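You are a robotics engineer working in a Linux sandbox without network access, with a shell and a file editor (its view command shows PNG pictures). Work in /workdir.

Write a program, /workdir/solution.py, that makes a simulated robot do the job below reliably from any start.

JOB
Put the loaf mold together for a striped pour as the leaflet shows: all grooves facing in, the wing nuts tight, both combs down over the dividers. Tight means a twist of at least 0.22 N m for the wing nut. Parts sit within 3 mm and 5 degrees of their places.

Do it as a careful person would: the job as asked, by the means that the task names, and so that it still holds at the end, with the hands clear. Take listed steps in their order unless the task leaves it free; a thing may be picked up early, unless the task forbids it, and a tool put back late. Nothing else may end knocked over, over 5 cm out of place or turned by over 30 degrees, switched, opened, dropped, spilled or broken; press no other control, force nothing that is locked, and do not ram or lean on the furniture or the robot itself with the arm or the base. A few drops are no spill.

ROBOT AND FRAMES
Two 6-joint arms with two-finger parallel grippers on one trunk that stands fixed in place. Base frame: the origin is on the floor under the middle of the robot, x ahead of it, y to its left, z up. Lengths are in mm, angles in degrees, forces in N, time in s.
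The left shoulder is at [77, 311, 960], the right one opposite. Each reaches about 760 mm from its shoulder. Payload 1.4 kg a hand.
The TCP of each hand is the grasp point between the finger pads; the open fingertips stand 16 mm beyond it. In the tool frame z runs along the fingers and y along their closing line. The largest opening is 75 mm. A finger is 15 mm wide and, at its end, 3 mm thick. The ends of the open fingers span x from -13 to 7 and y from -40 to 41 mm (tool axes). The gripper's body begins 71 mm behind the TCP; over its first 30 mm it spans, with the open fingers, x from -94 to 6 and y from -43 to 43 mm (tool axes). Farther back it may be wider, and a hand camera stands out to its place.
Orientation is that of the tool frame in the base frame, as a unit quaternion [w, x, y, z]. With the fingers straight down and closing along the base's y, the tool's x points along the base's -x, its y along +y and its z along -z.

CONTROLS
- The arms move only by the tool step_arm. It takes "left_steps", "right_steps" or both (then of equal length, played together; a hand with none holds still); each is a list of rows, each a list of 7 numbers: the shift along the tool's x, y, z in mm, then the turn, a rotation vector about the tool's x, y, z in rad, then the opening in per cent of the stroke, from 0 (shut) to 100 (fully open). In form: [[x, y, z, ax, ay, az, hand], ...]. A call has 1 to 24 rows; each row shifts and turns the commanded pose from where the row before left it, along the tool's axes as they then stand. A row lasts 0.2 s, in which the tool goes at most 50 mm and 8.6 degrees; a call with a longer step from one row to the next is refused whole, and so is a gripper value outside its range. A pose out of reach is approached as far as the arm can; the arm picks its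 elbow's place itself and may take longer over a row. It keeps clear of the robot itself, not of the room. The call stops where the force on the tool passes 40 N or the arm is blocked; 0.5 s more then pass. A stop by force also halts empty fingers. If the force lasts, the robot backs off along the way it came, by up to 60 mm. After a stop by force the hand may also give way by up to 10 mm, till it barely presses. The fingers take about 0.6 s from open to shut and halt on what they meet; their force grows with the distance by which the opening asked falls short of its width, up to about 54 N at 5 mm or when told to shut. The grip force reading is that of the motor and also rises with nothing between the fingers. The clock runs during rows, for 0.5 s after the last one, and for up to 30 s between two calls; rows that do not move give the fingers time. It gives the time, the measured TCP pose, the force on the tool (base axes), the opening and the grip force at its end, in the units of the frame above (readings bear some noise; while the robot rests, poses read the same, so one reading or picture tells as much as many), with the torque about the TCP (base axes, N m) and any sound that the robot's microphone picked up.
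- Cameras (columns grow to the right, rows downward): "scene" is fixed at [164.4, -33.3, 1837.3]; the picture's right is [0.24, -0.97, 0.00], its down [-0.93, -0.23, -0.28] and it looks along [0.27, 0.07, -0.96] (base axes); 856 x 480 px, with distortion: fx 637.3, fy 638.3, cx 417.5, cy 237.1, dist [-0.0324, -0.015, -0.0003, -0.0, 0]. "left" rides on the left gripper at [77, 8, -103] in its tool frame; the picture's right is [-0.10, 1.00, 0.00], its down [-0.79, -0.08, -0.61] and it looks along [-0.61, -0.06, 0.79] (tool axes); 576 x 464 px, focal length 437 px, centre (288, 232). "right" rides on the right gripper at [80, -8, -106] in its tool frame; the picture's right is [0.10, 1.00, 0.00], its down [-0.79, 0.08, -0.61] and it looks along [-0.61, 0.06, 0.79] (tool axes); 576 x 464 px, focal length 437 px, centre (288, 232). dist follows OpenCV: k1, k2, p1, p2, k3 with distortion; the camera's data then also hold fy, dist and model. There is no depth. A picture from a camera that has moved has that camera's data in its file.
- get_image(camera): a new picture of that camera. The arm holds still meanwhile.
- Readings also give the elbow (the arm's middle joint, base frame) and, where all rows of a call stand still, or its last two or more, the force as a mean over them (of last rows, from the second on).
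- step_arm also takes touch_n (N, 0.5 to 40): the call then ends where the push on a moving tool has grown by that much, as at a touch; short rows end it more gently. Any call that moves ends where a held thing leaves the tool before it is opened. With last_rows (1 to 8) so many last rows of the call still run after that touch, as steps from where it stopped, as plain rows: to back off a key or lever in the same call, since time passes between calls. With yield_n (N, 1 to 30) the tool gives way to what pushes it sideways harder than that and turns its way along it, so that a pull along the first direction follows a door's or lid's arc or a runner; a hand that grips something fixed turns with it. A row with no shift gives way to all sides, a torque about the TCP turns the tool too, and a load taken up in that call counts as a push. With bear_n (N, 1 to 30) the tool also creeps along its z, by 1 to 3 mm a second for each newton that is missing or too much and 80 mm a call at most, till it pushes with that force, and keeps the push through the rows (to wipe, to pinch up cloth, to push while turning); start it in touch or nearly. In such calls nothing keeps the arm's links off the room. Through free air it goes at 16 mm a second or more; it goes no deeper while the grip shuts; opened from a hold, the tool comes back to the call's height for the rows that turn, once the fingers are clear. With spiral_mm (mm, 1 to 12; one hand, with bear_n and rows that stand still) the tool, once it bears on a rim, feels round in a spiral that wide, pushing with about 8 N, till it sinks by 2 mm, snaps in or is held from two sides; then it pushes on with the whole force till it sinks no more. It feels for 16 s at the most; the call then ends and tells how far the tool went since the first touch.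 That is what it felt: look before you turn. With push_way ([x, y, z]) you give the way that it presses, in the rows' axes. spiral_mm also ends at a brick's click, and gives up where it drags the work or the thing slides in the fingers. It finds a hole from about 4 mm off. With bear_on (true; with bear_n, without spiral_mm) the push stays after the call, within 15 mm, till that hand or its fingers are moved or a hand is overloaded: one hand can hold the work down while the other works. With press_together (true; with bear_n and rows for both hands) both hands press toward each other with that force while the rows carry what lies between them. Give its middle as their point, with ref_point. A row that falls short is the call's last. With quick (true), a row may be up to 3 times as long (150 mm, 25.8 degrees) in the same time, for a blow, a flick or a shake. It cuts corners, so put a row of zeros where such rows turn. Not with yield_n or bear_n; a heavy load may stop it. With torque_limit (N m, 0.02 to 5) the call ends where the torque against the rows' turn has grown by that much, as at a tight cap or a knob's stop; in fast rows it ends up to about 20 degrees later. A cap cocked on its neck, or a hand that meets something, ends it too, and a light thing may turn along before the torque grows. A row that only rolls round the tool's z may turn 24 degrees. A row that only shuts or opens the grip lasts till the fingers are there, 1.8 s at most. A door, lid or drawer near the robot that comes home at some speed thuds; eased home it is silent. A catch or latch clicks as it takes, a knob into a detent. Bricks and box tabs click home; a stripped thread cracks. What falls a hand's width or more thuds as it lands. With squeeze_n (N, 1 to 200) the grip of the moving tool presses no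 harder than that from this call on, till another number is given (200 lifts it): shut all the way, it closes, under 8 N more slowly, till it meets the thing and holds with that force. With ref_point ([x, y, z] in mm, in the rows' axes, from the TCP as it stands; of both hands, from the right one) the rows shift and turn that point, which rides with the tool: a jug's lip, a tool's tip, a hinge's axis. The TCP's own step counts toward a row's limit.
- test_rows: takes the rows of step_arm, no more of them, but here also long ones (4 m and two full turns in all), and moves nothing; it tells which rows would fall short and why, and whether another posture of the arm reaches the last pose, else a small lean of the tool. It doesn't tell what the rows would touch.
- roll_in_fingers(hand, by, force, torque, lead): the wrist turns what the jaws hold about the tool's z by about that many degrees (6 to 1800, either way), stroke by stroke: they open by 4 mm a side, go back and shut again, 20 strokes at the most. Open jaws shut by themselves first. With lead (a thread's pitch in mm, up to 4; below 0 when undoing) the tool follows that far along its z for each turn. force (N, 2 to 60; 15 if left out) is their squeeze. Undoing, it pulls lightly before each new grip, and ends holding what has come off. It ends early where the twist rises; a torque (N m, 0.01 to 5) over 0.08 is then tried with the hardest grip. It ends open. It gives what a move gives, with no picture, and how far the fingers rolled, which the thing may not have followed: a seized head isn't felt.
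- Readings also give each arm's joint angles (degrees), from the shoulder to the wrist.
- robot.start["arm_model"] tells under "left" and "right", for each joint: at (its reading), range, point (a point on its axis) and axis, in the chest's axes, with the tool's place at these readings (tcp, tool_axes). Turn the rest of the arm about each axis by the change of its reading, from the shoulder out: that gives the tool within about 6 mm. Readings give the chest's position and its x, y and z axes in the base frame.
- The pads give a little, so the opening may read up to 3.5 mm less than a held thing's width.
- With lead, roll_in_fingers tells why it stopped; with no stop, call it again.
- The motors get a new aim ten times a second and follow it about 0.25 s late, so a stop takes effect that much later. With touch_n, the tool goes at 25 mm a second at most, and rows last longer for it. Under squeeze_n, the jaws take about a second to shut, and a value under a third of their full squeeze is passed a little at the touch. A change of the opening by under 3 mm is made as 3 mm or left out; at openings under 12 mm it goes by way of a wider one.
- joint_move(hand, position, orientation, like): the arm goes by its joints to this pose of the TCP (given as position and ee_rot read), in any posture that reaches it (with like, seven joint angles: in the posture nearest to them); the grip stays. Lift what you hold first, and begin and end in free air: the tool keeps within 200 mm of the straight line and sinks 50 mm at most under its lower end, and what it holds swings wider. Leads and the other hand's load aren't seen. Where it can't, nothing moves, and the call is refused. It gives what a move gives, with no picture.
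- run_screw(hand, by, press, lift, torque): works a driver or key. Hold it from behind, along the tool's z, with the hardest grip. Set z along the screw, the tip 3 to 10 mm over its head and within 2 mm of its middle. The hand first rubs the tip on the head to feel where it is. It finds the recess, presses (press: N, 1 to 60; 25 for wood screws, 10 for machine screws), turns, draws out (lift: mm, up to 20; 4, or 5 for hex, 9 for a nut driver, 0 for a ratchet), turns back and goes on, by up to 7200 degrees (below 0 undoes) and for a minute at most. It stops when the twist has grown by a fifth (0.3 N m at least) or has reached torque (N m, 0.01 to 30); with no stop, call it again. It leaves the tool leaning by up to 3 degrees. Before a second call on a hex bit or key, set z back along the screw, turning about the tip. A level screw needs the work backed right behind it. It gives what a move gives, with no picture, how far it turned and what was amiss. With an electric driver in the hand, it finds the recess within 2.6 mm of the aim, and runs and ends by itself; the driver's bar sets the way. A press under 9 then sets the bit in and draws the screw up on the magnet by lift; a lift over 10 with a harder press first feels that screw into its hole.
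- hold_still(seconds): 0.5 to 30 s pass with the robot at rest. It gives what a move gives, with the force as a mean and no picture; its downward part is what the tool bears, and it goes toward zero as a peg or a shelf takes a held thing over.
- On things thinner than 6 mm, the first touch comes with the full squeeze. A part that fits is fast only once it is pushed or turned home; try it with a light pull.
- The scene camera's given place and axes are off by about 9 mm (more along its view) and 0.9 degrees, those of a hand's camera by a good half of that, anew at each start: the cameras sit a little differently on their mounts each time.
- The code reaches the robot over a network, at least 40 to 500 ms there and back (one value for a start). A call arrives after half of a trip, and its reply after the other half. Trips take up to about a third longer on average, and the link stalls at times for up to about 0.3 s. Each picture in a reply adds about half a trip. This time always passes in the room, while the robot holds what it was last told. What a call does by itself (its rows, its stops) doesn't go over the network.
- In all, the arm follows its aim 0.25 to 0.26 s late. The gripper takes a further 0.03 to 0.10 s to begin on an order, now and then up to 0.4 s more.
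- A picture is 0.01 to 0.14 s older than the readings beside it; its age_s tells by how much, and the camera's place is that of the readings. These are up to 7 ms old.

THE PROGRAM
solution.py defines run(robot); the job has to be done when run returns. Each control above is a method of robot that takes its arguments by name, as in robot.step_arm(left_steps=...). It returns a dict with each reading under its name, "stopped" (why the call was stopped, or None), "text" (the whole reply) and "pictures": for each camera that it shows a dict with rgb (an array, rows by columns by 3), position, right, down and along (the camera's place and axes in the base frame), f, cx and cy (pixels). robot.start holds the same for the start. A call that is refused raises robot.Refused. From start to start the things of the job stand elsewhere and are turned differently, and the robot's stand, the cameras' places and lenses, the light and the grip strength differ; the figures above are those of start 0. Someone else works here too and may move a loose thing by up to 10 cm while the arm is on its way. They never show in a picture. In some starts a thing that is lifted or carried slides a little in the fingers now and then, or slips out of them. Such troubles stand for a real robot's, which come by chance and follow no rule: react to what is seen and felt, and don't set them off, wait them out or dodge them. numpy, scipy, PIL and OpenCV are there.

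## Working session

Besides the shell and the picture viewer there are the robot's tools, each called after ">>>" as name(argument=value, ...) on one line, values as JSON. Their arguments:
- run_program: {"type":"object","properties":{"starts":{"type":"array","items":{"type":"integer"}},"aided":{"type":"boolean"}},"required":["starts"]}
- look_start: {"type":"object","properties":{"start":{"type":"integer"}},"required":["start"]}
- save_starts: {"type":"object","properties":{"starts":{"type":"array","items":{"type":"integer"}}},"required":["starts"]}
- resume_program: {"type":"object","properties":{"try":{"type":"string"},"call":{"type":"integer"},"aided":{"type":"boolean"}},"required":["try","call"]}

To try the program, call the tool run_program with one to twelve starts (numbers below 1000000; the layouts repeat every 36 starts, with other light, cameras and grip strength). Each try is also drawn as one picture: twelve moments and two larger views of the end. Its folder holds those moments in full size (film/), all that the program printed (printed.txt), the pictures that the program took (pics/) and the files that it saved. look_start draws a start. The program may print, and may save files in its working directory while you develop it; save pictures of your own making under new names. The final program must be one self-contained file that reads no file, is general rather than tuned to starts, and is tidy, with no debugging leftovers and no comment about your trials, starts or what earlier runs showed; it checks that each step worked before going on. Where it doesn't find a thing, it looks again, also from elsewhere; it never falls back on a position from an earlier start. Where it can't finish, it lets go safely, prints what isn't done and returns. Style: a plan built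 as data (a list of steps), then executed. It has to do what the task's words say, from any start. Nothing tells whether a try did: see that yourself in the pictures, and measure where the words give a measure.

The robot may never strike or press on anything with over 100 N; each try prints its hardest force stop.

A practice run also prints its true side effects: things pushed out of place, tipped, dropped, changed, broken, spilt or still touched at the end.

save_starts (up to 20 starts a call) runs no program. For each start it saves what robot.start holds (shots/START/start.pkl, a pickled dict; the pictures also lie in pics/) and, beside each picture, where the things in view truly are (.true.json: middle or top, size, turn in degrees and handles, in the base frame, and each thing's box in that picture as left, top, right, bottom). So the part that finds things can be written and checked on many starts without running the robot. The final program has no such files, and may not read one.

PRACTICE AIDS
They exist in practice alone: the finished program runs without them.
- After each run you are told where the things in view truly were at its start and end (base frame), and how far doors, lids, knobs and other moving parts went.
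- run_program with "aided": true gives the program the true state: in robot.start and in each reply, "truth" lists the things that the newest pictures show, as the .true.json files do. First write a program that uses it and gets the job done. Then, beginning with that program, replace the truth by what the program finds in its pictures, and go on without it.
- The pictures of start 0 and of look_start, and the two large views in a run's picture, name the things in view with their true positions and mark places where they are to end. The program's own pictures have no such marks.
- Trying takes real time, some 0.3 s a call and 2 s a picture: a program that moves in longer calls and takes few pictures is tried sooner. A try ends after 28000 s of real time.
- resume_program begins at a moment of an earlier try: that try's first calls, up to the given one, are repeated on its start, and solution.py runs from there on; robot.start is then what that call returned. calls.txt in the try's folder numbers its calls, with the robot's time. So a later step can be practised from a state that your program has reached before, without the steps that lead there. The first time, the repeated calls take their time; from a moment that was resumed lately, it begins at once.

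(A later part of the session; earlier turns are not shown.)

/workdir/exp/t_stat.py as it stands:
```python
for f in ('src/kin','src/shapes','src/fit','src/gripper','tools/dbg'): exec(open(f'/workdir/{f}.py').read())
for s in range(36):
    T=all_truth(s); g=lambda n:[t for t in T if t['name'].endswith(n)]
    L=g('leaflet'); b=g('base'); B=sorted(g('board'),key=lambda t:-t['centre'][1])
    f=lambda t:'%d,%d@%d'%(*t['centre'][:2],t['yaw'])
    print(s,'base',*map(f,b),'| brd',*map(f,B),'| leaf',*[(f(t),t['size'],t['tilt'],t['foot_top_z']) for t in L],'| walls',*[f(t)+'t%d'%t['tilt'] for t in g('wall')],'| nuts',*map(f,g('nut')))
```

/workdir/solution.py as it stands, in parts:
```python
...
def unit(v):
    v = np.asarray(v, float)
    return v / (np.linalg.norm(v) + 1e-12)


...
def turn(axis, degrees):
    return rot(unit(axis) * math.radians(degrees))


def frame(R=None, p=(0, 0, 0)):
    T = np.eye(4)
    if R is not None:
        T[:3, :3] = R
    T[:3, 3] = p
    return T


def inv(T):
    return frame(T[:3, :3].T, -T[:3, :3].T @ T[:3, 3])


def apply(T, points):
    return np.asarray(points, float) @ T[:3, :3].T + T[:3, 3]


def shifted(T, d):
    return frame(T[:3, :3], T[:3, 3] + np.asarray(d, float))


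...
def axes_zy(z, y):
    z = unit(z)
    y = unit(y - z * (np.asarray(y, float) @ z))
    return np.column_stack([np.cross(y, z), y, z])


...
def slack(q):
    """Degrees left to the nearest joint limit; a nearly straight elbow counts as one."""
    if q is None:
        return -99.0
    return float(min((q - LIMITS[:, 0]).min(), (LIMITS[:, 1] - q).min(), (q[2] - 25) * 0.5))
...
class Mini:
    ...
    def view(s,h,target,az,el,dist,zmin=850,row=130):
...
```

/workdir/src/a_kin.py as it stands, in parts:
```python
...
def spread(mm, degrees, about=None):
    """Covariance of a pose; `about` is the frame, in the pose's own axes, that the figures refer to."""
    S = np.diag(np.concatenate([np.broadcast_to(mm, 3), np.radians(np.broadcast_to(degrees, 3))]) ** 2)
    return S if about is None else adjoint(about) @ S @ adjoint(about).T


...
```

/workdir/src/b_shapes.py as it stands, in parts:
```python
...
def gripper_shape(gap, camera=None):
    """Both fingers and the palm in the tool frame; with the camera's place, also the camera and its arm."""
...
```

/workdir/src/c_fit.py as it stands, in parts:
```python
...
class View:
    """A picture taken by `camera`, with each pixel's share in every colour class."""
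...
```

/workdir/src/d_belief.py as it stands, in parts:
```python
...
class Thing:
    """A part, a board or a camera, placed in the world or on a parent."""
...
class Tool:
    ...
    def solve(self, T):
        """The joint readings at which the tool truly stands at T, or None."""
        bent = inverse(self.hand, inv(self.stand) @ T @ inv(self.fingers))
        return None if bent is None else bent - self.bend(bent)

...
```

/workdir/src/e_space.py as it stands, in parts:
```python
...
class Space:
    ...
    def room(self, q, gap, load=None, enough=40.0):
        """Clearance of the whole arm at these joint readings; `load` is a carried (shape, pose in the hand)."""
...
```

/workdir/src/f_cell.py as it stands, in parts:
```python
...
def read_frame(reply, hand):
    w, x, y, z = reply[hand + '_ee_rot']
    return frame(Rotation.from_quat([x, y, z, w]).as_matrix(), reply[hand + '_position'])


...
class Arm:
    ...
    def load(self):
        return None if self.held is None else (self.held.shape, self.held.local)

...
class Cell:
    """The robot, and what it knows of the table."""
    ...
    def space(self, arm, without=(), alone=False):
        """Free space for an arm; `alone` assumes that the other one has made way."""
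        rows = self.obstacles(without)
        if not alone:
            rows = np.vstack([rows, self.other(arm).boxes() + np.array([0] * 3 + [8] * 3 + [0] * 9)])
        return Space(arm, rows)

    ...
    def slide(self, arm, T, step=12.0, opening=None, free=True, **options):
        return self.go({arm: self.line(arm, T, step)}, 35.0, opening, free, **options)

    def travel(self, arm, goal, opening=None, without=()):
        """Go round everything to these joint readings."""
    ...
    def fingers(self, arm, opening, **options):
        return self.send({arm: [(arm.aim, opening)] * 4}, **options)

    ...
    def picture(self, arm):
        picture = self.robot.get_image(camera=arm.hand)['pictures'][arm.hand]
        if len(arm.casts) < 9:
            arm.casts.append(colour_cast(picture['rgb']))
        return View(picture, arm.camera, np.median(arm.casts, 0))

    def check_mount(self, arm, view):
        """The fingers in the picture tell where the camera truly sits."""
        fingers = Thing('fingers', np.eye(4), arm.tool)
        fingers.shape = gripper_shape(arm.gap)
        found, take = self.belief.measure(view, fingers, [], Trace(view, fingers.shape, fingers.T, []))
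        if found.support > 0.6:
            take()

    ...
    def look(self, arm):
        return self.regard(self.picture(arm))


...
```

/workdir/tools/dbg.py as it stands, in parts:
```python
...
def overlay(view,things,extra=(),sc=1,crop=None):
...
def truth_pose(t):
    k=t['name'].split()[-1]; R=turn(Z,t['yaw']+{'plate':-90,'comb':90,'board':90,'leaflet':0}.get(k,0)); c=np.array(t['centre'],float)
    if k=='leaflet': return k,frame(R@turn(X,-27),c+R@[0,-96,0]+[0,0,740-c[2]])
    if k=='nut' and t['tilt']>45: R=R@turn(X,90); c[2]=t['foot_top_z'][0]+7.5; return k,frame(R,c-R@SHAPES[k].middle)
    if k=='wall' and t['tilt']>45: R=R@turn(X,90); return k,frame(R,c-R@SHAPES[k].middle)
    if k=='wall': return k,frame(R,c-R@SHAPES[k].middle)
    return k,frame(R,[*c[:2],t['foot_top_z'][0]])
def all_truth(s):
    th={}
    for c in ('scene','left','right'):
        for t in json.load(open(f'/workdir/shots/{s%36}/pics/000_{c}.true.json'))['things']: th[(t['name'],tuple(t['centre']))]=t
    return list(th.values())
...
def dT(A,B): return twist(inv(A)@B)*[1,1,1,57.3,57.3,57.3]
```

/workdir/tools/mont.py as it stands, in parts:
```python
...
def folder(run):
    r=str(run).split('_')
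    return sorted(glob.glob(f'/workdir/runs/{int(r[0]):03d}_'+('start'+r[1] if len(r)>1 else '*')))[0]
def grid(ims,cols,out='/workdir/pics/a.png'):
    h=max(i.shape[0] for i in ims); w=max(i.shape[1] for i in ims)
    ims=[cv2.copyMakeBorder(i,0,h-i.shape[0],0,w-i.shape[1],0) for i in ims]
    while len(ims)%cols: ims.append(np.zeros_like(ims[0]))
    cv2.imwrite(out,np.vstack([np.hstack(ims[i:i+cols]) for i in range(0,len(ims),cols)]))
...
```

```bash
cd /workdir; cat src/e_space.py src/f_cell.py; cat tools/all.py tools/dbg.py tools/mont.py
```

```text
# ---------------------------------------------------------------- free space

STAND = np.array([[[-75, -415, 808], [166, 415, 896]], [[-70, -45, 896], [15, 45, 1400]], [[-110, -150, 1330], [90, 150, 1600]]], float)
NEXT, AFTER = [1, 2, 0], [2, 0, 1]


def placed(boxes, T):
    """Boxes as rows of centre, half size and axes."""
    return np.hstack([apply(T, boxes.mean(1)), (boxes[:, 1] - boxes[:, 0]) / 2, np.tile(T[:3, :3].ravel(), (len(boxes), 1))])


def separation(A, B, enough=40.0):
    """The least distance between two sets of boxes, up to `enough`; below 0 they overlap."""
    Rb = B[:, 6:].reshape(-1, 3, 3)
    outside = np.maximum(np.abs((A[None, :, :3] - B[:, None, :3]) @ Rb) - B[:, None, 3:6], 0)
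    j, i = np.nonzero(np.sqrt((outside ** 2).sum(-1)) - np.sqrt((A[:, 3:6] ** 2).sum(1)) < enough)
    if not len(i):
        return enough
    Ra, a, b = A[i, 6:].reshape(-1, 3, 3), A[i, 3:6, None], B[j, None, 3:6]
    R = Ra.transpose(0, 2, 1) @ Rb[j]
    t = Ra.transpose(0, 2, 1) @ (B[j, :3] - A[i, :3])[..., None]
    Q = np.abs(R)
    faces_a = np.abs(t[..., 0]) - a[..., 0] - (Q * b).sum(2)
    faces_b = np.abs((t * R).sum(1)) - b[:, 0] - (Q * a).sum(1)
    crossed = (np.abs(t[:, AFTER] * R[:, NEXT] - t[:, NEXT] * R[:, AFTER]) - a[:, NEXT] * Q[:, AFTER] - a[:, AFTER] * Q[:, NEXT]
               - b[..., NEXT] * Q[..., AFTER] - b[..., AFTER] * Q[..., NEXT] - 0.01) / np.sqrt(np.maximum(1 - R ** 2, 1e-6))
    return min(enough, float(np.maximum(np.maximum(faces_a, faces_b).max(1), crossed.max((1, 2))).min()))


def links(hand, q):
    """Boxes round the shoulder, upper arm, forearm and wrist."""
    _, points, axes = chain(hand, q)
    rows = []
    for a, b, half in ((points[0] - 60 * Z, points[0] + Z, 42), (points[1], points[2], 42), (points[2], points[3], 46), (points[3], points[4], 50)):
        way = unit(b - a)
        R = np.column_stack([np.cross(axes[1], way), axes[1], way])
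        rows.append(np.concatenate([(a + b) / 2, [half, half, np.linalg.norm(b - a) / 2 + 35], R.ravel()]))
    return np.array(rows)


class Space:
    """What one arm has to keep clear of."""

    def __init__(self, arm, obstacles):
        self.arm, self.obstacles = arm, obstacles

    def hand_room(self, T, gap, enough=40.0):
        return separation(placed(self.arm.hull(gap), T), self.obstacles, enough)

    def room(self, q, gap, load=None, enough=40.0):
        """Clearance of the whole arm at these joint readings; `load` is a carried (shape, pose in the hand)."""
        T = self.arm.tool.place(q)
        own = links(self.arm.hand, q)
        hand = placed(self.arm.hull(gap), T)
        if load is not None:
            hand = np.vstack([hand, placed(load[0].hull, T @ load[1])])
        return min(separation(np.vstack([hand, own[2:]]), self.obstacles, enough), separation(hand, own[:2], enough) + 10)

    def route(self, start, goal, gap, load=None, margin=25.0):
        """Joint waypoints from start to goal, or None. Close to either end, less clearance is asked for."""
        tool = self.arm.tool
        ends = [(tool.place(q), self.room(q, gap, load)) for q in (start, goal)]

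        def passable(a, b):
            n = int(np.abs(b - a) @ [0.5, 0.5, 0.4, 0.25, 0.2, 0.15]) + 2
            for s in np.random.default_rng(0).permutation(np.linspace(0, 1, n)):
                q = a + s * (b - a)
                T = tool.place(q)
                need = min([margin] + [room - 2 + 0.12 * np.dot(apart(T, end), [1, 1]) for end, room in ends])
                if self.room(q, gap, load, need + 1) < need:
                    return False
            return True

        nodes = [start, goal]
        for q, (T, _) in zip((start, goal), ends):
            inward = unit((shoulder(self.arm.hand) - T[:3, 3]) * [1, 1, 0])
            for up, back in ((35, 0), (70, 0), (110, 0), (160, 0), (40, 40), (80, 60), (140, 70), (200, 90), (60, -60), (170, -70), (240, -60)):
                nodes.append(tool.solve(shifted(T, up * Z + back * inward)))
        rng = np.random.default_rng(0)
        for extra in (0, 25, 60):
            nodes = [q for q in nodes[2:] + [(start + goal) / 2 + rng.normal([0, -10, -5, 0, 0, 0], [25, 15, 20, 20, 20, 40]) for _ in range(extra)]
                     if slack(q) > 2 and self.room(q, gap, load) > min(margin, ends[0][1] + 5, ends[1][1] + 5)]
            nodes = [start, goal] + nodes
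            path = shortest(nodes, passable)
            if path:
                return path
        return None


def shortest(nodes, passable):
    """The shortest chain from the first node to the second; links are tested only when they come up."""
    Q = np.array(nodes) * [1, 1, 1, 0.5, 0.5, 0.25]
    cost = np.linalg.norm(Q[:, None] - Q[None], axis=-1) + 8
    good = set()
    for _ in range(150):
        distance, before = dijkstra(cost, indices=0, return_predecessors=True)
        if not np.isfinite(distance[1]):
            return None
        order = [1]
        while order[0]:
            order.insert(0, before[order[0]])
        for i, j in zip(order, order[1:]):
            if (i, j) not in good and not passable(nodes[i], nodes[j]):
                cost[i, j] = cost[j, i] = 0
                break
            good.add((i, j))
        else:
            return [nodes[i] for i in order[1:]]
    return None


# ---------------------------------------------------------------- moving and looking

class Trouble(Exception):
    """A step did not go as planned."""


def read_frame(reply, hand):
    w, x, y, z = reply[hand + '_ee_rot']
    return frame(Rotation.from_quat([x, y, z, w]).as_matrix(), reply[hand + '_position'])


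def read_joints(reply, hand):
    q = inverse(hand, read_frame(reply, hand))
    return np.delete(reply[hand + '_joint angles'], 2) if q is None else q


class Arm:
    """One arm: where it is, where it was told to be, and what it holds."""

    DEAD_BAND = np.array([0.2, 0.33, 0.22, 0.18, 0.22, 0.2])
    DROOP = np.array([0, 0.7, 0.7, 0.7, 0.7, 0])

    def __init__(self, hand, start, belief):
        self.hand, self.held, self.hulls = hand, None, {}
        self.tool = belief.add(Tool(hand, read_joints(start, hand)), np.diag(Tool.SPREAD ** 2))
        picture = start['pictures'][hand]
        self.camera = belief.add(Thing('camera', inv(read_frame(start, hand)) @ camera_frame(picture), self.tool), spread(6, 0.3))
        self.casts = [colour_cast(picture['rgb'])]
        self.aim, self.opening, self.gap = read_frame(start, hand), STROKE, start[hand + '_finger_gap']

    @property
    def T(self):
        return self.tool.T

    @property
    def q(self):
        return self.tool.q

    @property
    def load(self):
        return None if self.held is None else (self.held.shape, self.held.local)

    def hull(self, gap):
        if round(gap) not in self.hulls:
            self.hulls[round(gap)] = gripper_shape(round(gap), self.camera.local[:3, 3]).hull
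        return self.hulls[round(gap)]

    def boxes(self):
        rows = [links(self.hand, self.q), placed(self.hull(self.gap), self.T)]
        return np.vstack(rows + ([placed(self.held.shape.hull, self.held.T)] if self.held else []))

    def droop(self, q):
        """By how much the joints hang behind their aim under the load in the hand."""
        T, points, axes = chain(self.hand, q)
        return self.DROOP * self.tool.load * 0.00981 * (np.cross(T[:3, 3] - points, Z) * axes).sum(1)


class Cell:
    """The robot, and what it knows of the table."""

    def __init__(self, robot):
        self.robot, self.belief, self.things = robot, Belief(), []
        self.arms = {hand: Arm(hand, robot.start, self.belief) for hand in SIDE}
        self.reply, self.reserved = robot.start, []

    def other(self, arm):
        return self.arms[OTHER[arm.hand]]

    def all(self, kind):
        return [thing for thing in self.things if thing.kind == kind]

    def add(self, thing, S):
        self.things.append(thing)
        return self.belief.add(thing, S)

    def forget(self, thing):
        self.things.remove(thing)
        self.belief.remove(thing)

    def obstacles(self, without=()):
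        rows = [placed(STAND, np.eye(4)), placed(np.array([[[0, -FAR, TABLE - 50], [FAR, FAR, TABLE]]]), np.eye(4))]
        rows += [placed(t.shape.hull, t.T) for t in self.things if t not in without and not isinstance(t.parent, Tool)]
        return np.vstack(rows)

    def space(self, arm, without=(), alone=False):
        """Free space for an arm; `alone` assumes that the other one has made way."""
        rows = self.obstacles(without)
        if not alone:
            rows = np.vstack([rows, self.other(arm).boxes() + np.array([0] * 3 + [8] * 3 + [0] * 9)])
        return Space(arm, rows)

    def send(self, orders, **options):
        """Play lists of (commanded frame, opening in mm), one per arm. Gives the reason for a stop, or None."""
        count = max(len(rows) for rows in orders.values())
        for first in range(0, count, 24):
            steps = {}
            for arm, rows in orders.items():
                steps[arm.hand + '_steps'] = []
                for k in range(first, min(first + 24, count)):
                    T, opening = rows[min(k, len(rows) - 1)]
                    steps[arm.hand + '_steps'].append([*map(float, twist(inv(arm.aim) @ T)), float(np.clip(opening / STROKE * 100, 0, 100))])
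                    arm.aim, arm.opening = T, opening
            self.reply = self.robot.step_arm(**steps, **options)
            for arm in self.arms.values():
                self.belief.follow(arm.tool, read_joints(self.reply, arm.hand))
                arm.gap = self.reply[arm.hand + '_finger_gap']
            if self.reply['stopped']:
                for arm in orders:
                    arm.aim = read_frame(self.reply, arm.hand)
                return self.reply['stopped']
        return None

    def rows_through(self, arm, waypoints, speed, opening=None):
        """Rows along joint waypoints, leading each joint by its dead band and its droop. Also gives the last lead."""
        opening = arm.opening if opening is None else opening
        aim = inverse(arm.hand, arm.aim)
        lead = np.clip(aim - arm.q - arm.droop(arm.q), -arm.DEAD_BAND, arm.DEAD_BAND)
        rows, here = [], arm.q
        for q in waypoints:
            share = np.minimum(np.abs(q - here) / 0.12, 1)
            lead = lead + share * (np.sign(q - here) * arm.DEAD_BAND - lead)
            goal = q + lead + arm.droop(q)
            rows += [(T, opening) for T in joint_line(arm.hand, aim, goal, speed)]
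            aim, here = goal, q
        return rows, lead

    def go(self, plans, speed=35.0, opening=None, free=True, **options):
        """Move arms through their joint waypoints. In `free` air, whatever they miss by corrects later aims."""
        made = {arm: self.rows_through(arm, waypoints, speed, opening) for arm, waypoints in plans.items()}
        stopped = self.send({arm: rows for arm, (rows, _) in made.items()}, **options)
        for arm, (_, lead) in made.items():
            if free and not stopped:
                arm.aim = between(arm.aim, forward(arm.hand, arm.q + lead + arm.droop(arm.q)), 0.6)
        return stopped

    def line(self, arm, T, step=12.0):
        """Joint waypoints on the straight way to a true pose."""
        mm, degrees = apart(arm.T, T)
        n = max(1, math.ceil(max(mm / step, degrees / 6)))
        waypoints = [arm.tool.solve(between(arm.T, T, (k + 1) / n)) for k in range(n)]
        if min(slack(q) for q in waypoints) < 0:
            raise Trouble('a straight move leads out of reach')
        return waypoints

    def slide(self, arm, T, step=12.0, opening=None, free=True, **options):
        return self.go({arm: self.line(arm, T, step)}, 35.0, opening, free, **options)

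    def travel(self, arm, goal, opening=None, without=()):
        """Go round everything to these joint readings."""
        gap = arm.gap if opening is None else max(arm.gap, opening)
        route = self.space(arm, without).route(arm.q, goal, gap, arm.load)
        if route is None:
            raise Trouble(f'no way for the {arm.hand} arm')
        stopped = self.go({arm: route}, 35.0, opening)
        if stopped:
            raise Trouble(f'the {arm.hand} arm stopped: {stopped}')

    def fingers(self, arm, opening, **options):
        return self.send({arm: [(arm.aim, opening)] * 4}, **options)

    def solids(self, but=None):
        solids = [(gripper_shape(arm.gap, None), arm.T) for arm in self.arms.values()]
        return solids + [(t.shape, t.T) for t in self.things if t is not but]

    def picture(self, arm):
        picture = self.robot.get_image(camera=arm.hand)['pictures'][arm.hand]
        if len(arm.casts) < 9:
            arm.casts.append(colour_cast(picture['rgb']))
        return View(picture, arm.camera, np.median(arm.casts, 0))

    def check_mount(self, arm, view):
        """The fingers in the picture tell where the camera truly sits."""
        fingers = Thing('fingers', np.eye(4), arm.tool)
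        fingers.shape = gripper_shape(arm.gap)
        found, take = self.belief.measure(view, fingers, [], Trace(view, fingers.shape, fingers.T, []))
        if found.support > 0.6:
            take()

    def regard(self, view):
        """Fit everything known that the view shows, the plainest first. Gives each thing's match."""
        solids = self.solids()
        traces = {t: Trace(view, t.shape, t.T, [s for s in solids if s[0] is not t.shape or np.abs(s[1] - t.T).max() > 0]) for t in self.things}
        shown = [t for t in self.things if traces[t].seen > 8]
        doubts = {t: traces[t].doubt(self.belief.covariance(t, view.camera)) for t in shown}
        matches = {}
        for thing in sorted(shown, key=lambda t: (doubts[t] + 2) / traces[t].seen):
            solids = self.solids(thing)
            trace = Trace(view, thing.shape, thing.T, solids)
            if trace.seen < 8 + 2 * min(10, trace.doubt(self.belief.covariance(thing, view.camera)) if trace.count else 0):
                continue
            found, take = self.belief.measure(view, thing, solids, trace)
            found.good = found.support > 0.55 and found.surprise < 40
            if found.good:
                take()
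            matches[thing] = found
        return matches

    def look(self, arm):
        return self.regard(self.picture(arm))


def joint_line(hand, a, b, speed):
    """Tool frames between two sets of joint angles, spaced to suit a row."""
    n = 1
    while True:
        frames = [forward(hand, a + (b - a) * k / n) for k in range(n + 1)]
        worst = max(max(mm / speed, degrees / 8) for mm, degrees in map(apart, frames, frames[1:]))
        if worst <= 1:
            return frames[1:]
        n = max(n + 1, int(n * min(worst, 4)))
import glob as _g
for _f in sorted(_g.glob('/workdir/src/*.py'))+['/workdir/tools/dbg.py']: exec(compile(open(_f).read(),_f,'exec'))
# debugging helpers (exec after the sources)
import sys,pickle,json,glob
sys.path.insert(0,'/workdir/tools')
from mont import load,grid,folder
np.set_printoptions(precision=2,suppress=True,linewidth=220)
def overlay(view,things,extra=(),sc=1,crop=None):
    im=cv2.resize(np.ascontiguousarray(view.rgb[:,:,::-1]),None,fx=sc,fy=sc,interpolation=cv2.INTER_CUBIC)
    for th in things:
        t=Trace(view,th.shape,th.T,[(o.shape,o.T) for o in things if o is not th]+list(extra),3.0)
        if not t.count: continue
        t.probe(4)
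        for u,s in zip((t.uv+.5)*sc-.5,t.support()):
            c=(0,255,0) if s>.5 else (0,0,255)
            x,y=int(u[0]+.5),int(u[1]+.5); im[y:y+1+(sc>1.5),x:x+1+(sc>1.5)]=c
    if crop: im=im[int(crop[1]*sc):int(crop[3]*sc),int(crop[0]*sc):int(crop[2]*sc)]
    return np.ascontiguousarray(im)
def truth_pose(t):
    k=t['name'].split()[-1]; R=turn(Z,t['yaw']+{'plate':-90,'comb':90,'board':90,'leaflet':0}.get(k,0)); c=np.array(t['centre'],float)
    if k=='leaflet': return k,frame(R@turn(X,-27),c+R@[0,-96,0]+[0,0,740-c[2]])
    if k=='nut' and t['tilt']>45: R=R@turn(X,90); c[2]=t['foot_top_z'][0]+7.5; return k,frame(R,c-R@SHAPES[k].middle)
    if k=='wall' and t['tilt']>45: R=R@turn(X,90); return k,frame(R,c-R@SHAPES[k].middle)
    if k=='wall': return k,frame(R,c-R@SHAPES[k].middle)
    return k,frame(R,[*c[:2],t['foot_top_z'][0]])
def all_truth(s):
    th={}
    for c in ('scene','left','right'):
        for t in json.load(open(f'/workdir/shots/{s%36}/pics/000_{c}.true.json'))['things']: th[(t['name'],tuple(t['centre']))]=t
    return list(th.values())
def read_pose(r,h):
    q=r[h+'_ee_rot']; return frame(Rotation.from_quat([*q[1:],q[0]]).as_matrix(),r[h+'_position'])
def classpic(v):
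    pal=dict(white=[255,255,255],wood=[60,130,190],blue=[200,80,0],teal=[160,160,0],pink=[180,80,255],yellow=[0,255,255],dark=[40,40,40])
    return sum(v.share[c][...,None]*np.float32(p) for c,p in pal.items()).astype(np.uint8)
def dT(A,B): return twist(inv(A)@B)*[1,1,1,57.3,57.3,57.3]
import sys,pickle,cv2,numpy as np,glob
def load(run):
    return pickle.load(open(folder(run)+'/shots.pkl','rb'))
def folder(run):
    r=str(run).split('_')
    return sorted(glob.glob(f'/workdir/runs/{int(r[0]):03d}_'+('start'+r[1] if len(r)>1 else '*')))[0]
def grid(ims,cols,out='/workdir/pics/a.png'):
    h=max(i.shape[0] for i in ims); w=max(i.shape[1] for i in ims)
    ims=[cv2.copyMakeBorder(i,0,h-i.shape[0],0,w-i.shape[1],0) for i in ims]
    while len(ims)%cols: ims.append(np.zeros_like(ims[0]))
    cv2.imwrite(out,np.vstack([np.hstack(ims[i:i+cols]) for i in range(0,len(ims),cols)]))
if __name__=='__main__':
    S=load(sys.argv[1]); idx=eval(sys.argv[2]); sc=float(sys.argv[4]) if len(sys.argv)>4 else 1
    ims=[]
    for i in idx:
        im=cv2.resize(S[i]['rgb'][:,:,::-1],None,fx=sc,fy=sc,interpolation=cv2.INTER_AREA if sc<1 else cv2.INTER_CUBIC); cv2.putText(im,f"{i}:{S[i]['tag']}",(3,im.shape[0]-6),0,0.5,(0,255,255),1); ims.append(im)
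    grid(ims,int(sys.argv[3]))
```

View /workdir/start0/pics/000_scene.png

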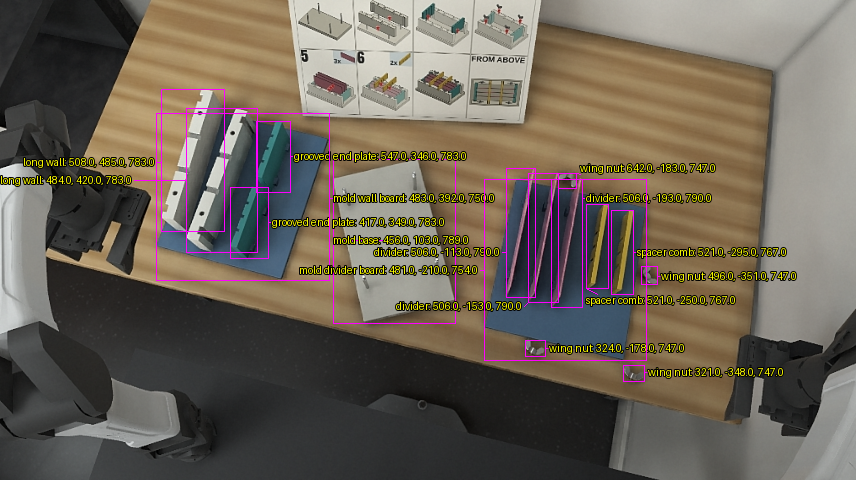

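```bash
cd /workdir; cat exp/t_space.py; python exp/t_stat.py | head -80; python - <<'E'
import json
d=json.load(open('/workdir/shots/8/pics/000_scene.true.json'))
for t in d['things']: print(t)
print([k for k in d])
E
```

```text
exec(open('/workdir/tools/all.py').read())
rng=np.random.default_rng(0)
from scipy.optimize import minimize
for k in range(8):
    A=placed(np.array([[[-20,-5,-10],[20,5,10.]]]),frame(rot(rng.normal(size=3)),rng.normal(size=3)*20)); B=placed(np.array([[[-30,-2,-2],[30,2,2.]]]),frame(rot(rng.normal(size=3)),[0,0,0]))
    f=lambda x:np.sum((A[0,:3]+A[0,6:].reshape(3,3)@(x[:3]*A[0,3:6])-B[0,:3]-B[0,6:].reshape(3,3)@(x[3:]*B[0,3:6]))**2)
    print(separation(A,B),minimize(f,np.zeros(6),bounds=[(-1,1)]*6).fun**.5)
class R: start=pickle.load(open('/workdir/shots/8/start.pkl','rb'))
c=Cell(R)
for t in all_truth(8): k,T=truth_pose(t); c.add(Thing(k,T),spread(1,1))
a=c.arms['right']; sp=c.space(a); t0=time.time()
q=a.tool.solve(frame(TOOL_DOWN,[272,-79,790])); print(q,sp.room(q,50),sp.room(a.q,75))
for i in range(100): sp.room(q,50)
print((time.time()-t0)*10,'ms'); t0=time.time()
for i in range(100): a.tool.solve(frame(TOOL_DOWN,[272,-79,790]))
print((time.time()-t0)*10,'ms'); t0=time.time()
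print(sp.route(a.tool.solve(frame(TOOL_DOWN,[330,-480,790])),q,50),time.time()-t0)
{'name': 'mold base', 'centre': [439.0, 12.0, 789.0], 'size': [270.0, 160.0, 98.0], 'yaw': -83.0, 'tilt': 0, 'foot_top_z': [740.0, 838.0], 'box': [351, 187, 506, 286]}
{'name': 'long wall', 'centre': [384.0, 439.0, 780.0], 'size': [250.0, 22.0, 70.0], 'yaw': -164.0, 'tilt': 8, 'foot_top_z': [740.0, 821.0], 'box': [168, 171, 202, 316]}
{'name': 'grooved end plate', 'centre': [449.0, 256.0, 783.0], 'size': [12.0, 111.0, 70.0], 'yaw': -87.0, 'tilt': 0, 'foot_top_z': [748.0, 818.0], 'box': [281, 180, 302, 252]}
{'name': 'long wall', 'centre': [381.0, 326.0, 783.0], 'size': [250.0, 22.0, 70.0], 'yaw': 3.0, 'tilt': 0, 'foot_top_z': [748.0, 818.0], 'box': [222, 176, 267, 324]}
{'name': 'grooved end plate', 'centre': [320.0, 250.0, 783.0], 'size': [12.0, 111.0, 70.0], 'yaw': -87.0, 'tilt': 0, 'foot_top_z': [748.0, 818.0], 'box': [270, 248, 294, 323]}
{'name': 'divider', 'centre': [420.0, -210.0, 790.0], 'size': [209.0, 3.0, 85.0], 'yaw': 0.0, 'tilt': 2, 'foot_top_z': [748.0, 833.0], 'box': [550, 189, 561, 319]}
{'name': 'divider', 'centre': [420.0, -250.0, 790.0], 'size': [209.0, 3.0, 85.0], 'yaw': 0.0, 'tilt': 2, 'foot_top_z': [748.0, 833.0], 'box': [573, 190, 584, 322]}
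{'name': 'divider', 'centre': [420.0, -290.0, 790.0], 'size': [209.0, 3.0, 85.0], 'yaw': 0.0, 'tilt': 2, 'foot_top_z': [748.0, 833.0], 'box': [595, 193, 609, 324]}
{'name': 'spacer comb', 'centre': [435.0, -347.0, 767.0], 'size': [8.0, 144.0, 38.0], 'yaw': -90.0, 'tilt': 0, 'foot_top_z': [748.0, 786.0], 'box': [625, 216, 637, 300]}
{'name': 'spacer comb', 'centre': [434.0, -392.0, 767.0], 'size': [8.0, 144.0, 38.0], 'yaw': -90.0, 'tilt': 0, 'foot_top_z': [748.0, 786.0], 'box': [649, 218, 664, 302]}
{'name': 'wing nut', 'centre': [272.0, -79.0, 747.0], 'size': [35.0, 15.0, 19.0], 'yaw': 137.0, 'tilt': 90, 'foot_top_z': [740.0, 755.0], 'box': [462, 326, 479, 343]}
{'name': 'wing nut', 'centre': [205.0, -440.0, 747.0], 'size': [35.0, 15.0, 19.0], 'yaw': -155.0, 'tilt': 90, 'foot_top_z': [740.0, 755.0], 'box': [678, 387, 694, 408]}
{'name': 'wing nut', 'centre': [215.0, -221.0, 747.0], 'size': [35.0, 15.0, 19.0], 'yaw': 67.0, 'tilt': 90, 'foot_top_z': [740.0, 755.0], 'box': [545, 369, 566, 386]}
{'name': 'wing nut', 'centre': [309.0, -484.0, 747.0], 'size': [35.0, 15.0, 19.0], 'yaw': 174.0, 'tilt': 90, 'foot_top_z': [740.0, 755.0], 'box': [704, 327, 717, 347]}
{'name': 'mold wall board', 'centre': [382.0, 298.0, 750.0], 'size': [240.0, 280.0, 20.0], 'yaw': -87.0, 'tilt': 0, 'foot_top_z': [740.0, 760.0], 'box': [186, 184, 341, 337]}
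{'name': 'mold divider board', 'centre': [395.0, -307.0, 754.0], 'size': [240.0, 280.0, 28.0], 'yaw': -90.0, 'tilt': 0, 'foot_top_z': [740.0, 768.0], 'box': [534, 204, 677, 368]}
['time_s', 'things']Traceback (most recent call last):
  File "/workdir/exp/t_stat.py", line 1, in <module>
    for f in ('src/kin','src/shapes','src/fit','src/gripper','tools/dbg'): exec(open(f'/workdir/{f}.py').read())
                                                                                ~~~~^^^^^^^^^^^^^^^^^^^^
FileNotFoundError: [Errno 2] No such file or directory: '/workdir/src/kin.py'
```

```bash
cd /workdir; sed -i '1s/.*/exec(open("\/workdir\/tools\/all.py").read())/' exp/t_stat.py; cat exp/t_stat.py; python exp/t_stat.py | head -80; ls pics | head -50
```

```text
exec(open("/workdir/tools/all.py").read())
for s in range(36):
    T=all_truth(s); g=lambda n:[t for t in T if t['name'].endswith(n)]
    L=g('leaflet'); b=g('base'); B=sorted(g('board'),key=lambda t:-t['centre'][1])
    f=lambda t:'%d,%d@%d'%(*t['centre'][:2],t['yaw'])
    print(s,'base',*map(f,b),'| brd',*map(f,B),'| leaf',*[(f(t),t['size'],t['tilt'],t['foot_top_z']) for t in L],'| walls',*[f(t)+'t%d'%t['tilt'] for t in g('wall')],'| nuts',*map(f,g('nut')))
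0 base 456,103@27 | brd 483,392@-91 481,-210@-90 | leaf | walls 508,485@-177t0 484,420@-1t0 | nuts 496,-351@34 321,-348@76 642,-183@-111 324,-178@73
1 base 458,-57@-85 | brd 431,240@-90 440,-366@-90 | leaf | walls 451,415@51t3 431,268@0t0 | nuts 421,-236@-103 362,-494@170 324,-155@45 265,-442@136
2 base 414,138@-80 | brd 381,440@-90 381,-160@-90 | leaf ('672,137@-85', [420.0, 193.0, 265.0], 0, [740.0, 1005.0]) | walls 405,600@136t3 381,468@0t0 | nuts 269,-295@2 230,-41@-76 465,-303@-105
3 base 465,-25@-91 | brd 481,333@-94 460,-321@-86 | leaf | walls 458,498@-48t3 427,356@-173t0 | nuts 624,-45@-71 295,-153@34 387,-494@165 481,-491@-152
4 base 502,29@17 | brd 524,366@-87 535,-260@-90 | leaf | walls 503,548@-168t90 523,394@3t0 | nuts 621,-388@-93 457,-294@142 378,-184@-155 471,-392@150
5 base 514,127@-81 | brd 486,-161@-91 | leaf | walls 443,553@173t0 478,483@5t0 | nuts 367,99@-127 321,-256@-81 471,-318@-79 298,-122@-122
6 base 434,97@-15 | brd 431,430@-91 431,-160@-90 | leaf | walls 385,650@-30t0 431,458@-1t0 | nuts 274,267@-12 272,-76@158 366,-349@-144 523,-320@158
7 base 436,16@-93 | brd 428,310@-82 431,-310@-90 | leaf | walls 472,475@26t6 437,330@-173t0 | nuts 282,-390@-27 265,-168@-96 354,-454@-93 407,-179@40
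8 base 439,12@-83 | brd 382,298@-87 395,-307@-90 | leaf | walls 384,439@-164t8 381,326@3t0 | nuts 272,-79@137 205,-440@-155 215,-221@67 309,-484@174
9 base 427,71@-88 | brd 379,403@-89 381,-210@-90 | leaf | walls 373,574@33t4 346,402@0t0 | nuts 216,-364@-169 197,-148@80 315,-248@-172 213,7@124
10 base 545,28@-92 | brd 476,343@-87 473,-261@-96 | leaf | walls 456,225@-174t0 475,371@3t0 | nuts 362,96@23 391,-358@114 373,6@143 331,-37@-101
11 base 560,113@-90 | brd 521,433@-82 531,-210@-90 | leaf | walls 515,584@29t6 480,443@-6t0 | nuts 357,-344@51 410,67@-104 389,-116@86 556,-363@77
12 base 474,24@-97 | brd 427,381@-90 431,-260@-90 | leaf | walls 407,530@-164t6 427,409@0t0 | nuts 273,-50@-40 330,23@-128 391,-400@117 257,-172@-100
13 base 487,-9@-53 | brd 479,296@-86 485,-318@-91 | leaf | walls 459,467@-179t90 477,324@4t0 | nuts 307,-212@18 605,-445@-154 302,-147@-8
14 base 570,-5@-76 | brd 531,290@-90 531,-310@-90 | leaf | walls 484,442@5t0 540,293@173t0 | nuts 428,85@81 373,-20@167 565,-463@-91 448,-417@-70
15 base 565,15@-88 | brd 532,315@-86 531,-310@-90 | leaf | walls 587,467@-146t5 530,343@4t0 | nuts 560,-457@-161 373,-399@35 432,-123@128 636,-437@97
16 base 400,50@-80 | brd 428,349@-85 404,-260@-91 | leaf | walls 363,263@5t0 394,378@13t0 | nuts 316,-289@-42 373,-426@-151 270,-420@42 516,-428@12
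17 base 413,-24@-96 | brd 382,269@-94 377,-310@-89 | leaf | walls 482,480@152t0 384,297@-4t0 | nuts 190,-269@-93 233,24@-138 196,-114@142 309,-427@-89
18 base 521,-70@-97 | brd 481,240@-90 471,-361@-87 | leaf | walls 519,411@179t0 475,261@-9t0 | nuts 335,-366@-21 404,-497@-12 327,-479@96 334,-181@137
19 base 530,30@-91 | brd 481,340@-90 481,-260@-90 | leaf | walls 426,449@-161t0 481,368@0t0 | nuts 312,-101@26 366,-372@0 302,-248@79 493,-398@139
20 base 368,-28@39 | brd 377,281@-86 381,-360@-90 | leaf | walls 411,364@-175t0 375,309@4t0 | nuts 295,-412@13 297,-472@163 223,-322@3 379,-521@-35
21 base 528,80@30 | brd 530,391@-94 540,-208@-89 | leaf | walls 570,537@23t5 532,418@-4t0 | nuts 357,-110@-152 388,-178@-58 495,-374@-159 366,-340@172
22 base 418,-36@162 | brd 422,262@-99 441,-319@-92 | leaf | walls 459,432@-64t3 475,273@171t0 | nuts 366,-370@26 321,-480@86 249,-245@-103 278,-375@146
23 base 555,90@-83 | brd 531,393@-88 531,-210@-90 | leaf | walls 616,468@1t0 530,421@2t0 | nuts 397,-175@26 420,3@-33 496,-361@47 375,-247@-178
24 base 387,134@-91 | brd 384,470@-88 381,-160@-90 | leaf | walls 358,586@180t0 429,490@-7t0 | nuts 225,111@177 446,-321@125 256,56@-171 288,-328@-67
25 base 366,-38@6 | brd 383,267@-92 381,-310@-90 | leaf | walls 324,413@177t0 384,295@-2t0 | nuts 226,-382@-70 390,-453@-50 218,-467@62 318,-478@-127
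26 base 581,-12@88 | brd 531,290@-90 531,-310@-90 | leaf | walls 559,440@-163t6 552,323@-4t0 | nuts 400,-167@-168 402,-66@172 403,-493@-169 396,-272@-141
27 base 464,43@94 | brd 425,351@-86 431,-260@-90 | leaf | walls 454,530@-57t3 423,378@4t0 | nuts 338,-108@70 265,-321@115 263,-411@-115
28 base 482,30@-6 | brd 481,279@-93 481,-310@-90 | leaf | walls 547,393@-170t0 427,302@163t0 | nuts 302,83@22 431,-462@-12 556,-466@-135 295,-92@-100
29 base 362,-51@-19 | brd 384,313@-94 381,-310@-90 | leaf | walls 380,205@-6t0 386,341@-4t0 | nuts 230,-428@-75 408,-456@-13 481,-440@58 306,-445@65
30 base 360,43@-15 | brd 378,362@-89 381,-260@-90 | leaf | walls 401,529@-129t3 378,390@1t0 | nuts 241,-212@-139 284,-411@-132 354,-433@94
31 base 470,86@-80 | brd 480,377@-87 481,-210@-90 | leaf | walls 486,558@164t0 489,377@178t0 | nuts 396,-355@126 322,-275@-170 318,-183@-100
32 base 508,-34@-91 | brd 431,240@-90 429,-363@-90 | leaf | walls 385,383@-23t6 431,268@0t0 | nuts 393,-225@66 285,-133@-8 330,-193@-31 272,-422@-9
33 base 508,33@78 | brd 534,347@-91 522,-268@-91 | leaf | walls 582,518@172t90 534,375@-1t0 | nuts 657,-116@-122 372,-380@2 465,-427@39 539,-431@-29
34 base 462,82@-85 | brd 420,435@-79 442,-213@-93 | leaf | walls 287,128@93t0 414,462@11t0 | nuts 302,-33@104 242,-257@-85 319,-182@-57 250,-126@144
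35 base 514,71@161 | brd 527,340@-86 | leaf | walls 640,431@10t0 525,368@4t0 | nuts 527,-409@38 422,-398@104 351,-245@60 467,-351@-172
a.png
b.png
leaf0.png
m0.png
m1.png
m2.png
```

View /workdir/pics/leaf0.png

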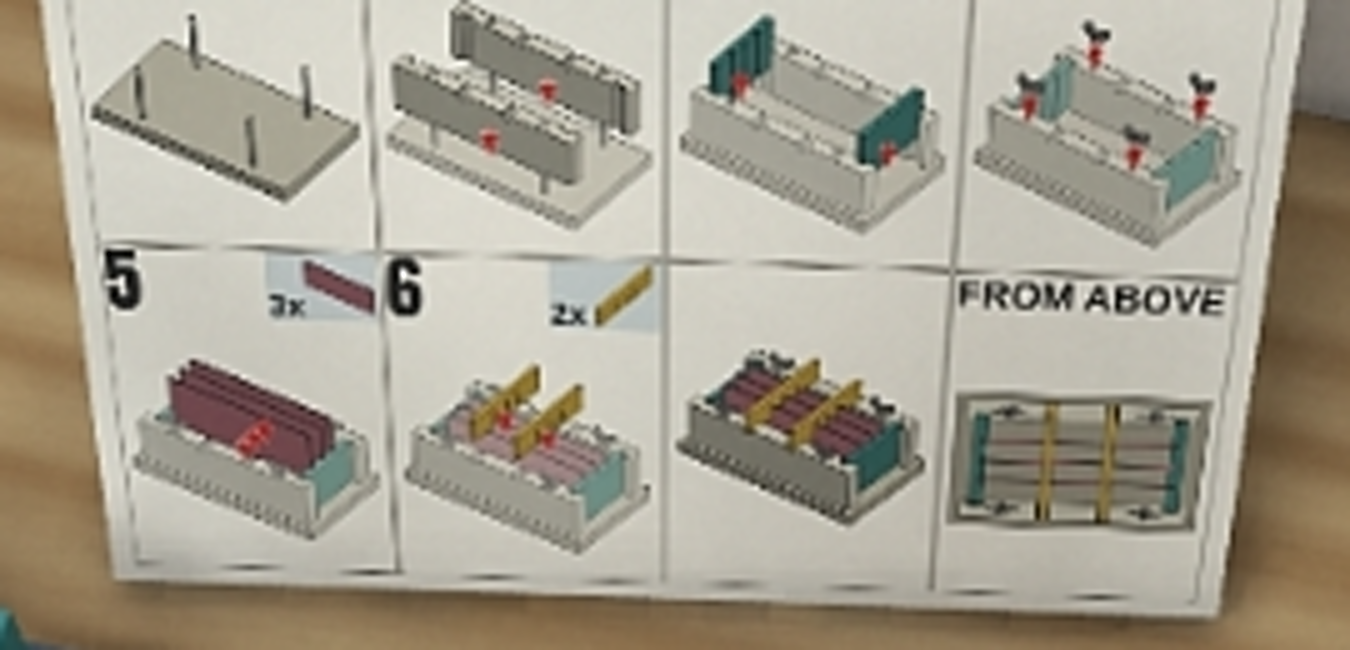

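```bash
cd /workdir; head -20 runs/007*/calls.txt; ls runs/007*; cat > tools/dev.py <<'E'
# development harness: exec'd after the sources, inside module 'sol'
import os,copy,traceback
class Spy:
    def __init__(s,robot,n=0): s.r=robot; s.start=robot.start; s.Refused=robot.Refused; s.n=n; s.truth=robot.start.get('truth'); s.log=open('replies.txt','w')
    def __getattr__(s,k):
        f=getattr(s.r,k)
        def g(**a):
            s.n+=1; r=f(**a)
            if r.get('truth'): s.truth=r['truth']
            if k!='get_image':
                s.log.write(f"#{s.n} {k} { {x:(len(v) if isinstance(v,list) and x.endswith('steps') else v) for x,v in a.items()} }\n{r['text']}\n"); s.log.flush()
            return r
        return g
TAG=['']
def note(*a):
    with open('notes.txt','a') as f: print(f'[{CELL[0].robot.n}]' if CELL else '',*a,file=f)
CELL=[]
_regard=Cell.regard
def regard(self,view,*a,**k):
    raw=dump(self) if RAW else None
    m=_regard(self,view,*a,**k)
    os.makedirs('dbg',exist_ok=True); n=self.robot.n
    im=overlay(view,self.things,[(gripper_shape(a.gap),a.T) for a in self.arms.values()])
    cv2.putText(im,f'{n} {view.camera.parent.hand[0] if view.camera.parent else "s"} {TAG[0]}',(3,im.shape[0]-6),0,0.5,(0,255,255),1)
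    cv2.imwrite(f'dbg/{n:04d}.jpg',im,[1,88])
    if raw: pickle.dump((raw,view.picture,view.camera.parent.hand if view.camera.parent else 'scene'),open(f'dbg/{n:04d}.pkl','wb'))
    with open('looks.txt','a') as f:
        print(n,TAG[0],' '.join(f"{t.kind[:3]}{self.things.index(t)}:{x.support:.2f}/{x.seen:.0f}/{getattr(x,'surprise',0):.0f}{'' if x.good else '!'}" for t,x in m.items()),file=f)
    return m
Cell.regard=regard
RAW=True
_vinit=View.__init__
def vinit(self,picture,*a,**k): self.picture=picture; _vinit(self,picture,*a,**k)
View.__init__=vinit
def dump(cell,extra=None):
    r,rep=cell.robot,cell.reply; cell.robot=None; cell.reply={k:v for k,v in rep.items() if k!='pictures'}
    hs={a:a.hulls for a in cell.arms.values()}
    for a in hs: a.hulls={}
    try: return pickle.dumps((cell,extra,r.n))
    finally:
        cell.robot,cell.reply=r,rep
        for a,h in hs.items(): a.hulls=h
def ckpt(cell,extra=None):
    os.makedirs('ckpt',exist_ok=True); open(f'ckpt/{cell.robot.n:04d}.pkl','wb').write(dump(cell,extra)); note('checkpoint',TAG[0])
def undump(b):
    cell,extra,n=pickle.loads(b)
    for t in cell.things:
        if t.kind in SHAPES: t.shape=SHAPES[t.kind]
    return cell,extra,n
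def restore(robot,run,n):
    cell,extra,n=undump(open(folder(run)+f'/ckpt/{n:04d}.pkl','rb').read()); cell.robot=Spy(robot,n); CELL[:]=[cell]; return cell,extra
def start_no(): return int(os.getcwd().split('start')[-1].split('_')[0])
def truth_cell(robot):
    cell=Cell(Spy(robot)); CELL[:]=[cell]
    for t in all_truth(start_no()):
        k,T=truth_pose(t)
        up=inv(frame(T[:3,:3]))
        S=spread([2,2,.3],[.1,.1,2],up) if k not in('nut',) and t['tilt']<1 else spread(2,8 if k=='nut' else 3)
        if k!='leaflet': cell.add(Thing(k,T),S)
    return cell
def tell(cell,kind):
    cell.robot.get_image(camera='scene')
    for t in cell.robot.truth or []:
        if t['name'].endswith(kind): note('   truth',t['name'],t['centre'],'yaw',t['yaw'],'tilt',t['tilt'],t['foot_top_z'],{k:v for k,v in t.items() if k not in('name','centre','size','yaw','tilt','foot_top_z','box')})
def feel(cell,arm):
    r=cell.reply; h=arm.hand
    return f"p{arm.T[:3,3].round(1)} aim-read{(arm.aim[:3,3]-read_frame(r,h)[:3,3]).round(1)} F{np.array(r[h+'_force'])} M{np.array(r[h+'_wrist_torque'])} gap {arm.gap} g {r[h+'_grasp_force']} {r['stopped'] or ''}"
E
cat > tools/mk.py <<'E'
# mk.py EXP [assignments]: solution.py that runs exp/EXP.py under the harness;  mk.py final: the real thing
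import sys,glob
if sys.argv[1]=='final':
    open('/workdir/solution.py','w').write(''.join(open(f).read() for f in sorted(glob.glob('/workdir/src/*.py'))))
else:
    open('/workdir/solution.py','w').write(f'''import sys,types
M=types.ModuleType('sol'); sys.modules['sol']=M
for f in ('tools/all.py','tools/dev.py','exp/{sys.argv[1]}.py'): exec(compile(open('/workdir/'+f).read(),'/workdir/'+f,'exec'),M.__dict__)
exec({';'.join(sys.argv[2:])!r},M.__dict__)
def run(robot):
    try: M.run(robot)
    except Exception:
        import traceback; traceback.print_exc(file=sys.stdout)
''')
E
cat > tools/off.py <<'E'
# offline: exec(open('/workdir/tools/off.py').read())
import sys
sys.modules['sol']=sys.modules['__main__']
exec(open('/workdir/tools/all.py').read()); exec(open('/workdir/tools/dev.py').read()); Cell.regard=_regard
def shot(run,n):
    raw,pic,hand=pickle.load(open(folder(run)+f'/dbg/{n:04d}.pkl','rb')); cell=undump(raw)[0]; arm=cell.arms[hand]
    return cell,arm,View(pic,arm.camera,np.median(arm.casts,0))
E
cat > tools/v.py <<'E'
# v.py RUN FROM TO [COLS] [SCALE] [CROP] : montage of the overlay pictures
import sys,glob,cv2,os
sys.path.insert(0,'/workdir/tools')
from mont import folder,grid
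a=sys.argv; fs=sorted(glob.glob(folder(a[1])+'/dbg/*.jpg')); n=lambda f:int(os.path.basename(f)[:4])
if ',' in a[2]: want=eval(a[2]); fs=[f for f in fs if n(f) in want]
else: fs=[f for f in fs if int(a[2])<=n(f)<=int(a[3])]
sc=float(a[5]) if len(a)>5 else 1; c=eval(a[6]) if len(a)>6 else (0,0,999,999)
print([n(f) for f in fs])
grid([cv2.resize(cv2.imread(f)[c[1]:c[3],c[0]:c[2]],None,fx=sc,fy=sc,interpolation=cv2.INTER_AREA if sc<1 else cv2.INTER_CUBIC) for f in fs],int(a[4]) if len(a)>4 else 3)
E
cat > exp/n1.py <<'E'
def go_true(cell,arm,T,opening=None,without=()):
    q=arm.tool.solve(T); note('to',T[:3,3],'q',q,'slack',slack(q)); cell.travel(arm,q,opening,without)
def hold(cell,arm,thing,S):
    cell.belief.put(thing,inv(arm.T)@thing.T,arm.tool,S); arm.held=thing
def drop(cell,arm,T,S):
    cell.belief.put(arm.held,T,None,S); arm.held=None
def tip_grasp(nut,lean,flip):
    R=nut.T[:3,:3]; up=unit(R[:,2]*[1,1,0]); span=np.cross(Z,up)
    z=-Z*math.cos(math.radians(lean))-up*math.sin(math.radians(lean))
    G=frame(axes_zy(z,flip*span)); c=apply(nut.T,[0,0,13]); 
    G[:3,3]=c-z*8
    low=apply(G,[[6.7,0,13.6],[-5.1,0,13.6],[-8,0,10]])[:,2].min()
    return shifted(G,(c[2]-7.0-low)*Z)
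def run(robot):
    cell=truth_cell(robot); R=cell.arms['right']; L=cell.arms['left']
    for a in (L,R):
        v=cell.picture(a); cell.check_mount(a,v); cell.regard(v)
    nut=min(cell.all('nut'),key=lambda t:np.linalg.norm(t.middle-[309,-484,747]))
    for fl in BOTH:
        for lean in (20,30,40):
            q=R.tool.solve(tip_grasp(nut,lean,fl)); note(fl,lean,q,slack(q),q is not None and cell.space(R,[nut]).room(q,50))
    fl=max(BOTH,key=lambda f:slack(R.tool.solve(tip_grasp(nut,30,f))))
    TAG[0]='pre'
    for back in (120,60,25):
        G=tip_grasp(nut,30,fl); T=G@frame(None,[0,0,-back])
        if back==120: go_true(cell,R,T,62)
        else: cell.slide(R,T)
        note(feel(cell,R),'miss',dT(T,R.T))
        v=cell.picture(R); cell.check_mount(R,v); cell.regard(v); note('nut',nut.middle,nut.T[:3,0],nut.T[:3,2])
    G=tip_grasp(nut,30,fl); cell.slide(R,G@frame(None,[0,0,-6]),opening=48); cell.look(R); note(feel(cell,R))
    G=tip_grasp(nut,30,fl); cell.slide(R,G,free=False); note(feel(cell,R),'miss',dT(G,R.T)); cell.look(R)
    TAG[0]='shut'; cell.fingers(R,0,squeeze_n=15); note(feel(cell,R))
    hold(cell,R,nut,spread(2,8)); cell.look(R); note('in hand',nut.local[:3,3],nut.local[:3,0],nut.local[:3,2])
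    cell.slide(R,shifted(R.T,60*Z)); note(feel(cell,R)); cell.look(R); note('in hand',nut.local[:3,3],nut.local[:3,0],nut.local[:3,2])
    tell(cell,'nut'); ckpt(cell)
    TAG[0]='stand'; best=[]
    sp=cell.space(R)
    for yaw in range(0,360,15):
        for tip in (-25,-20,-15,15,20,25):
            N=frame(turn(Z,yaw)@turn(X,tip),[330,-500,TABLE+7.5*abs(math.sin(math.radians(tip)))+.5]); T=N@inv(nut.local); q=R.tool.solve(T)
            if slack(q)>5: best.append((sp.room(q,50),slack(q),-T[2,2],yaw,tip))
    best.sort(reverse=True); note(np.array(best[:8]))
    _,_,_,yaw,tip=max(best,key=lambda b:min(b[0],0)*5+min(b[1],20)+10*b[2])
    N=frame(turn(Z,yaw)@turn(X,tip),[330,-500,TABLE+7.5*abs(math.sin(math.radians(tip)))+.5]); T=N@inv(nut.local)
    go_true(cell,R,shifted(T,30*Z)); cell.look(R); note(feel(cell,R)); cell.slide(R,N@inv(nut.local),free=False); note(feel(cell,R)); cell.look(R)
    cell.fingers(R,50); drop(cell,R,frame(turn(Z,yaw),[*N[:2,3],TABLE]),spread([4,4,.5],[1,1,10])); cell.look(R)
    cell.slide(R,shifted(R.T,50*Z)); cell.look(R); tell(cell,'nut'); note('nut',nut.T[:3,3],nut.T[:3,0],nut.T[:3,2]); ckpt(cell)
E
python tools/mk.py n1
```

```text
1 1.2 s step_arm
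2 1.2 s get_image
3 2.6 s step_arm
4 2.7 s get_image
5 4.0 s step_arm
6 4.1 s get_image
7 5.5 s step_arm
8 5.5 s get_image
9 7.1 s step_arm
10 10.4 s step_arm
11 11.4 s step_arm
12 11.4 s get_image
13 12.2 s step_arm
14 12.2 s get_image
15 13.0 s step_arm
16 13.1 s get_image
17 13.9 s step_arm
18 13.9 s get_image
19 14.7 s step_arm
20 14.8 s get_image
calls.txt
film
film.png
pics
printed.txt
shots.pkl
solution.py
```

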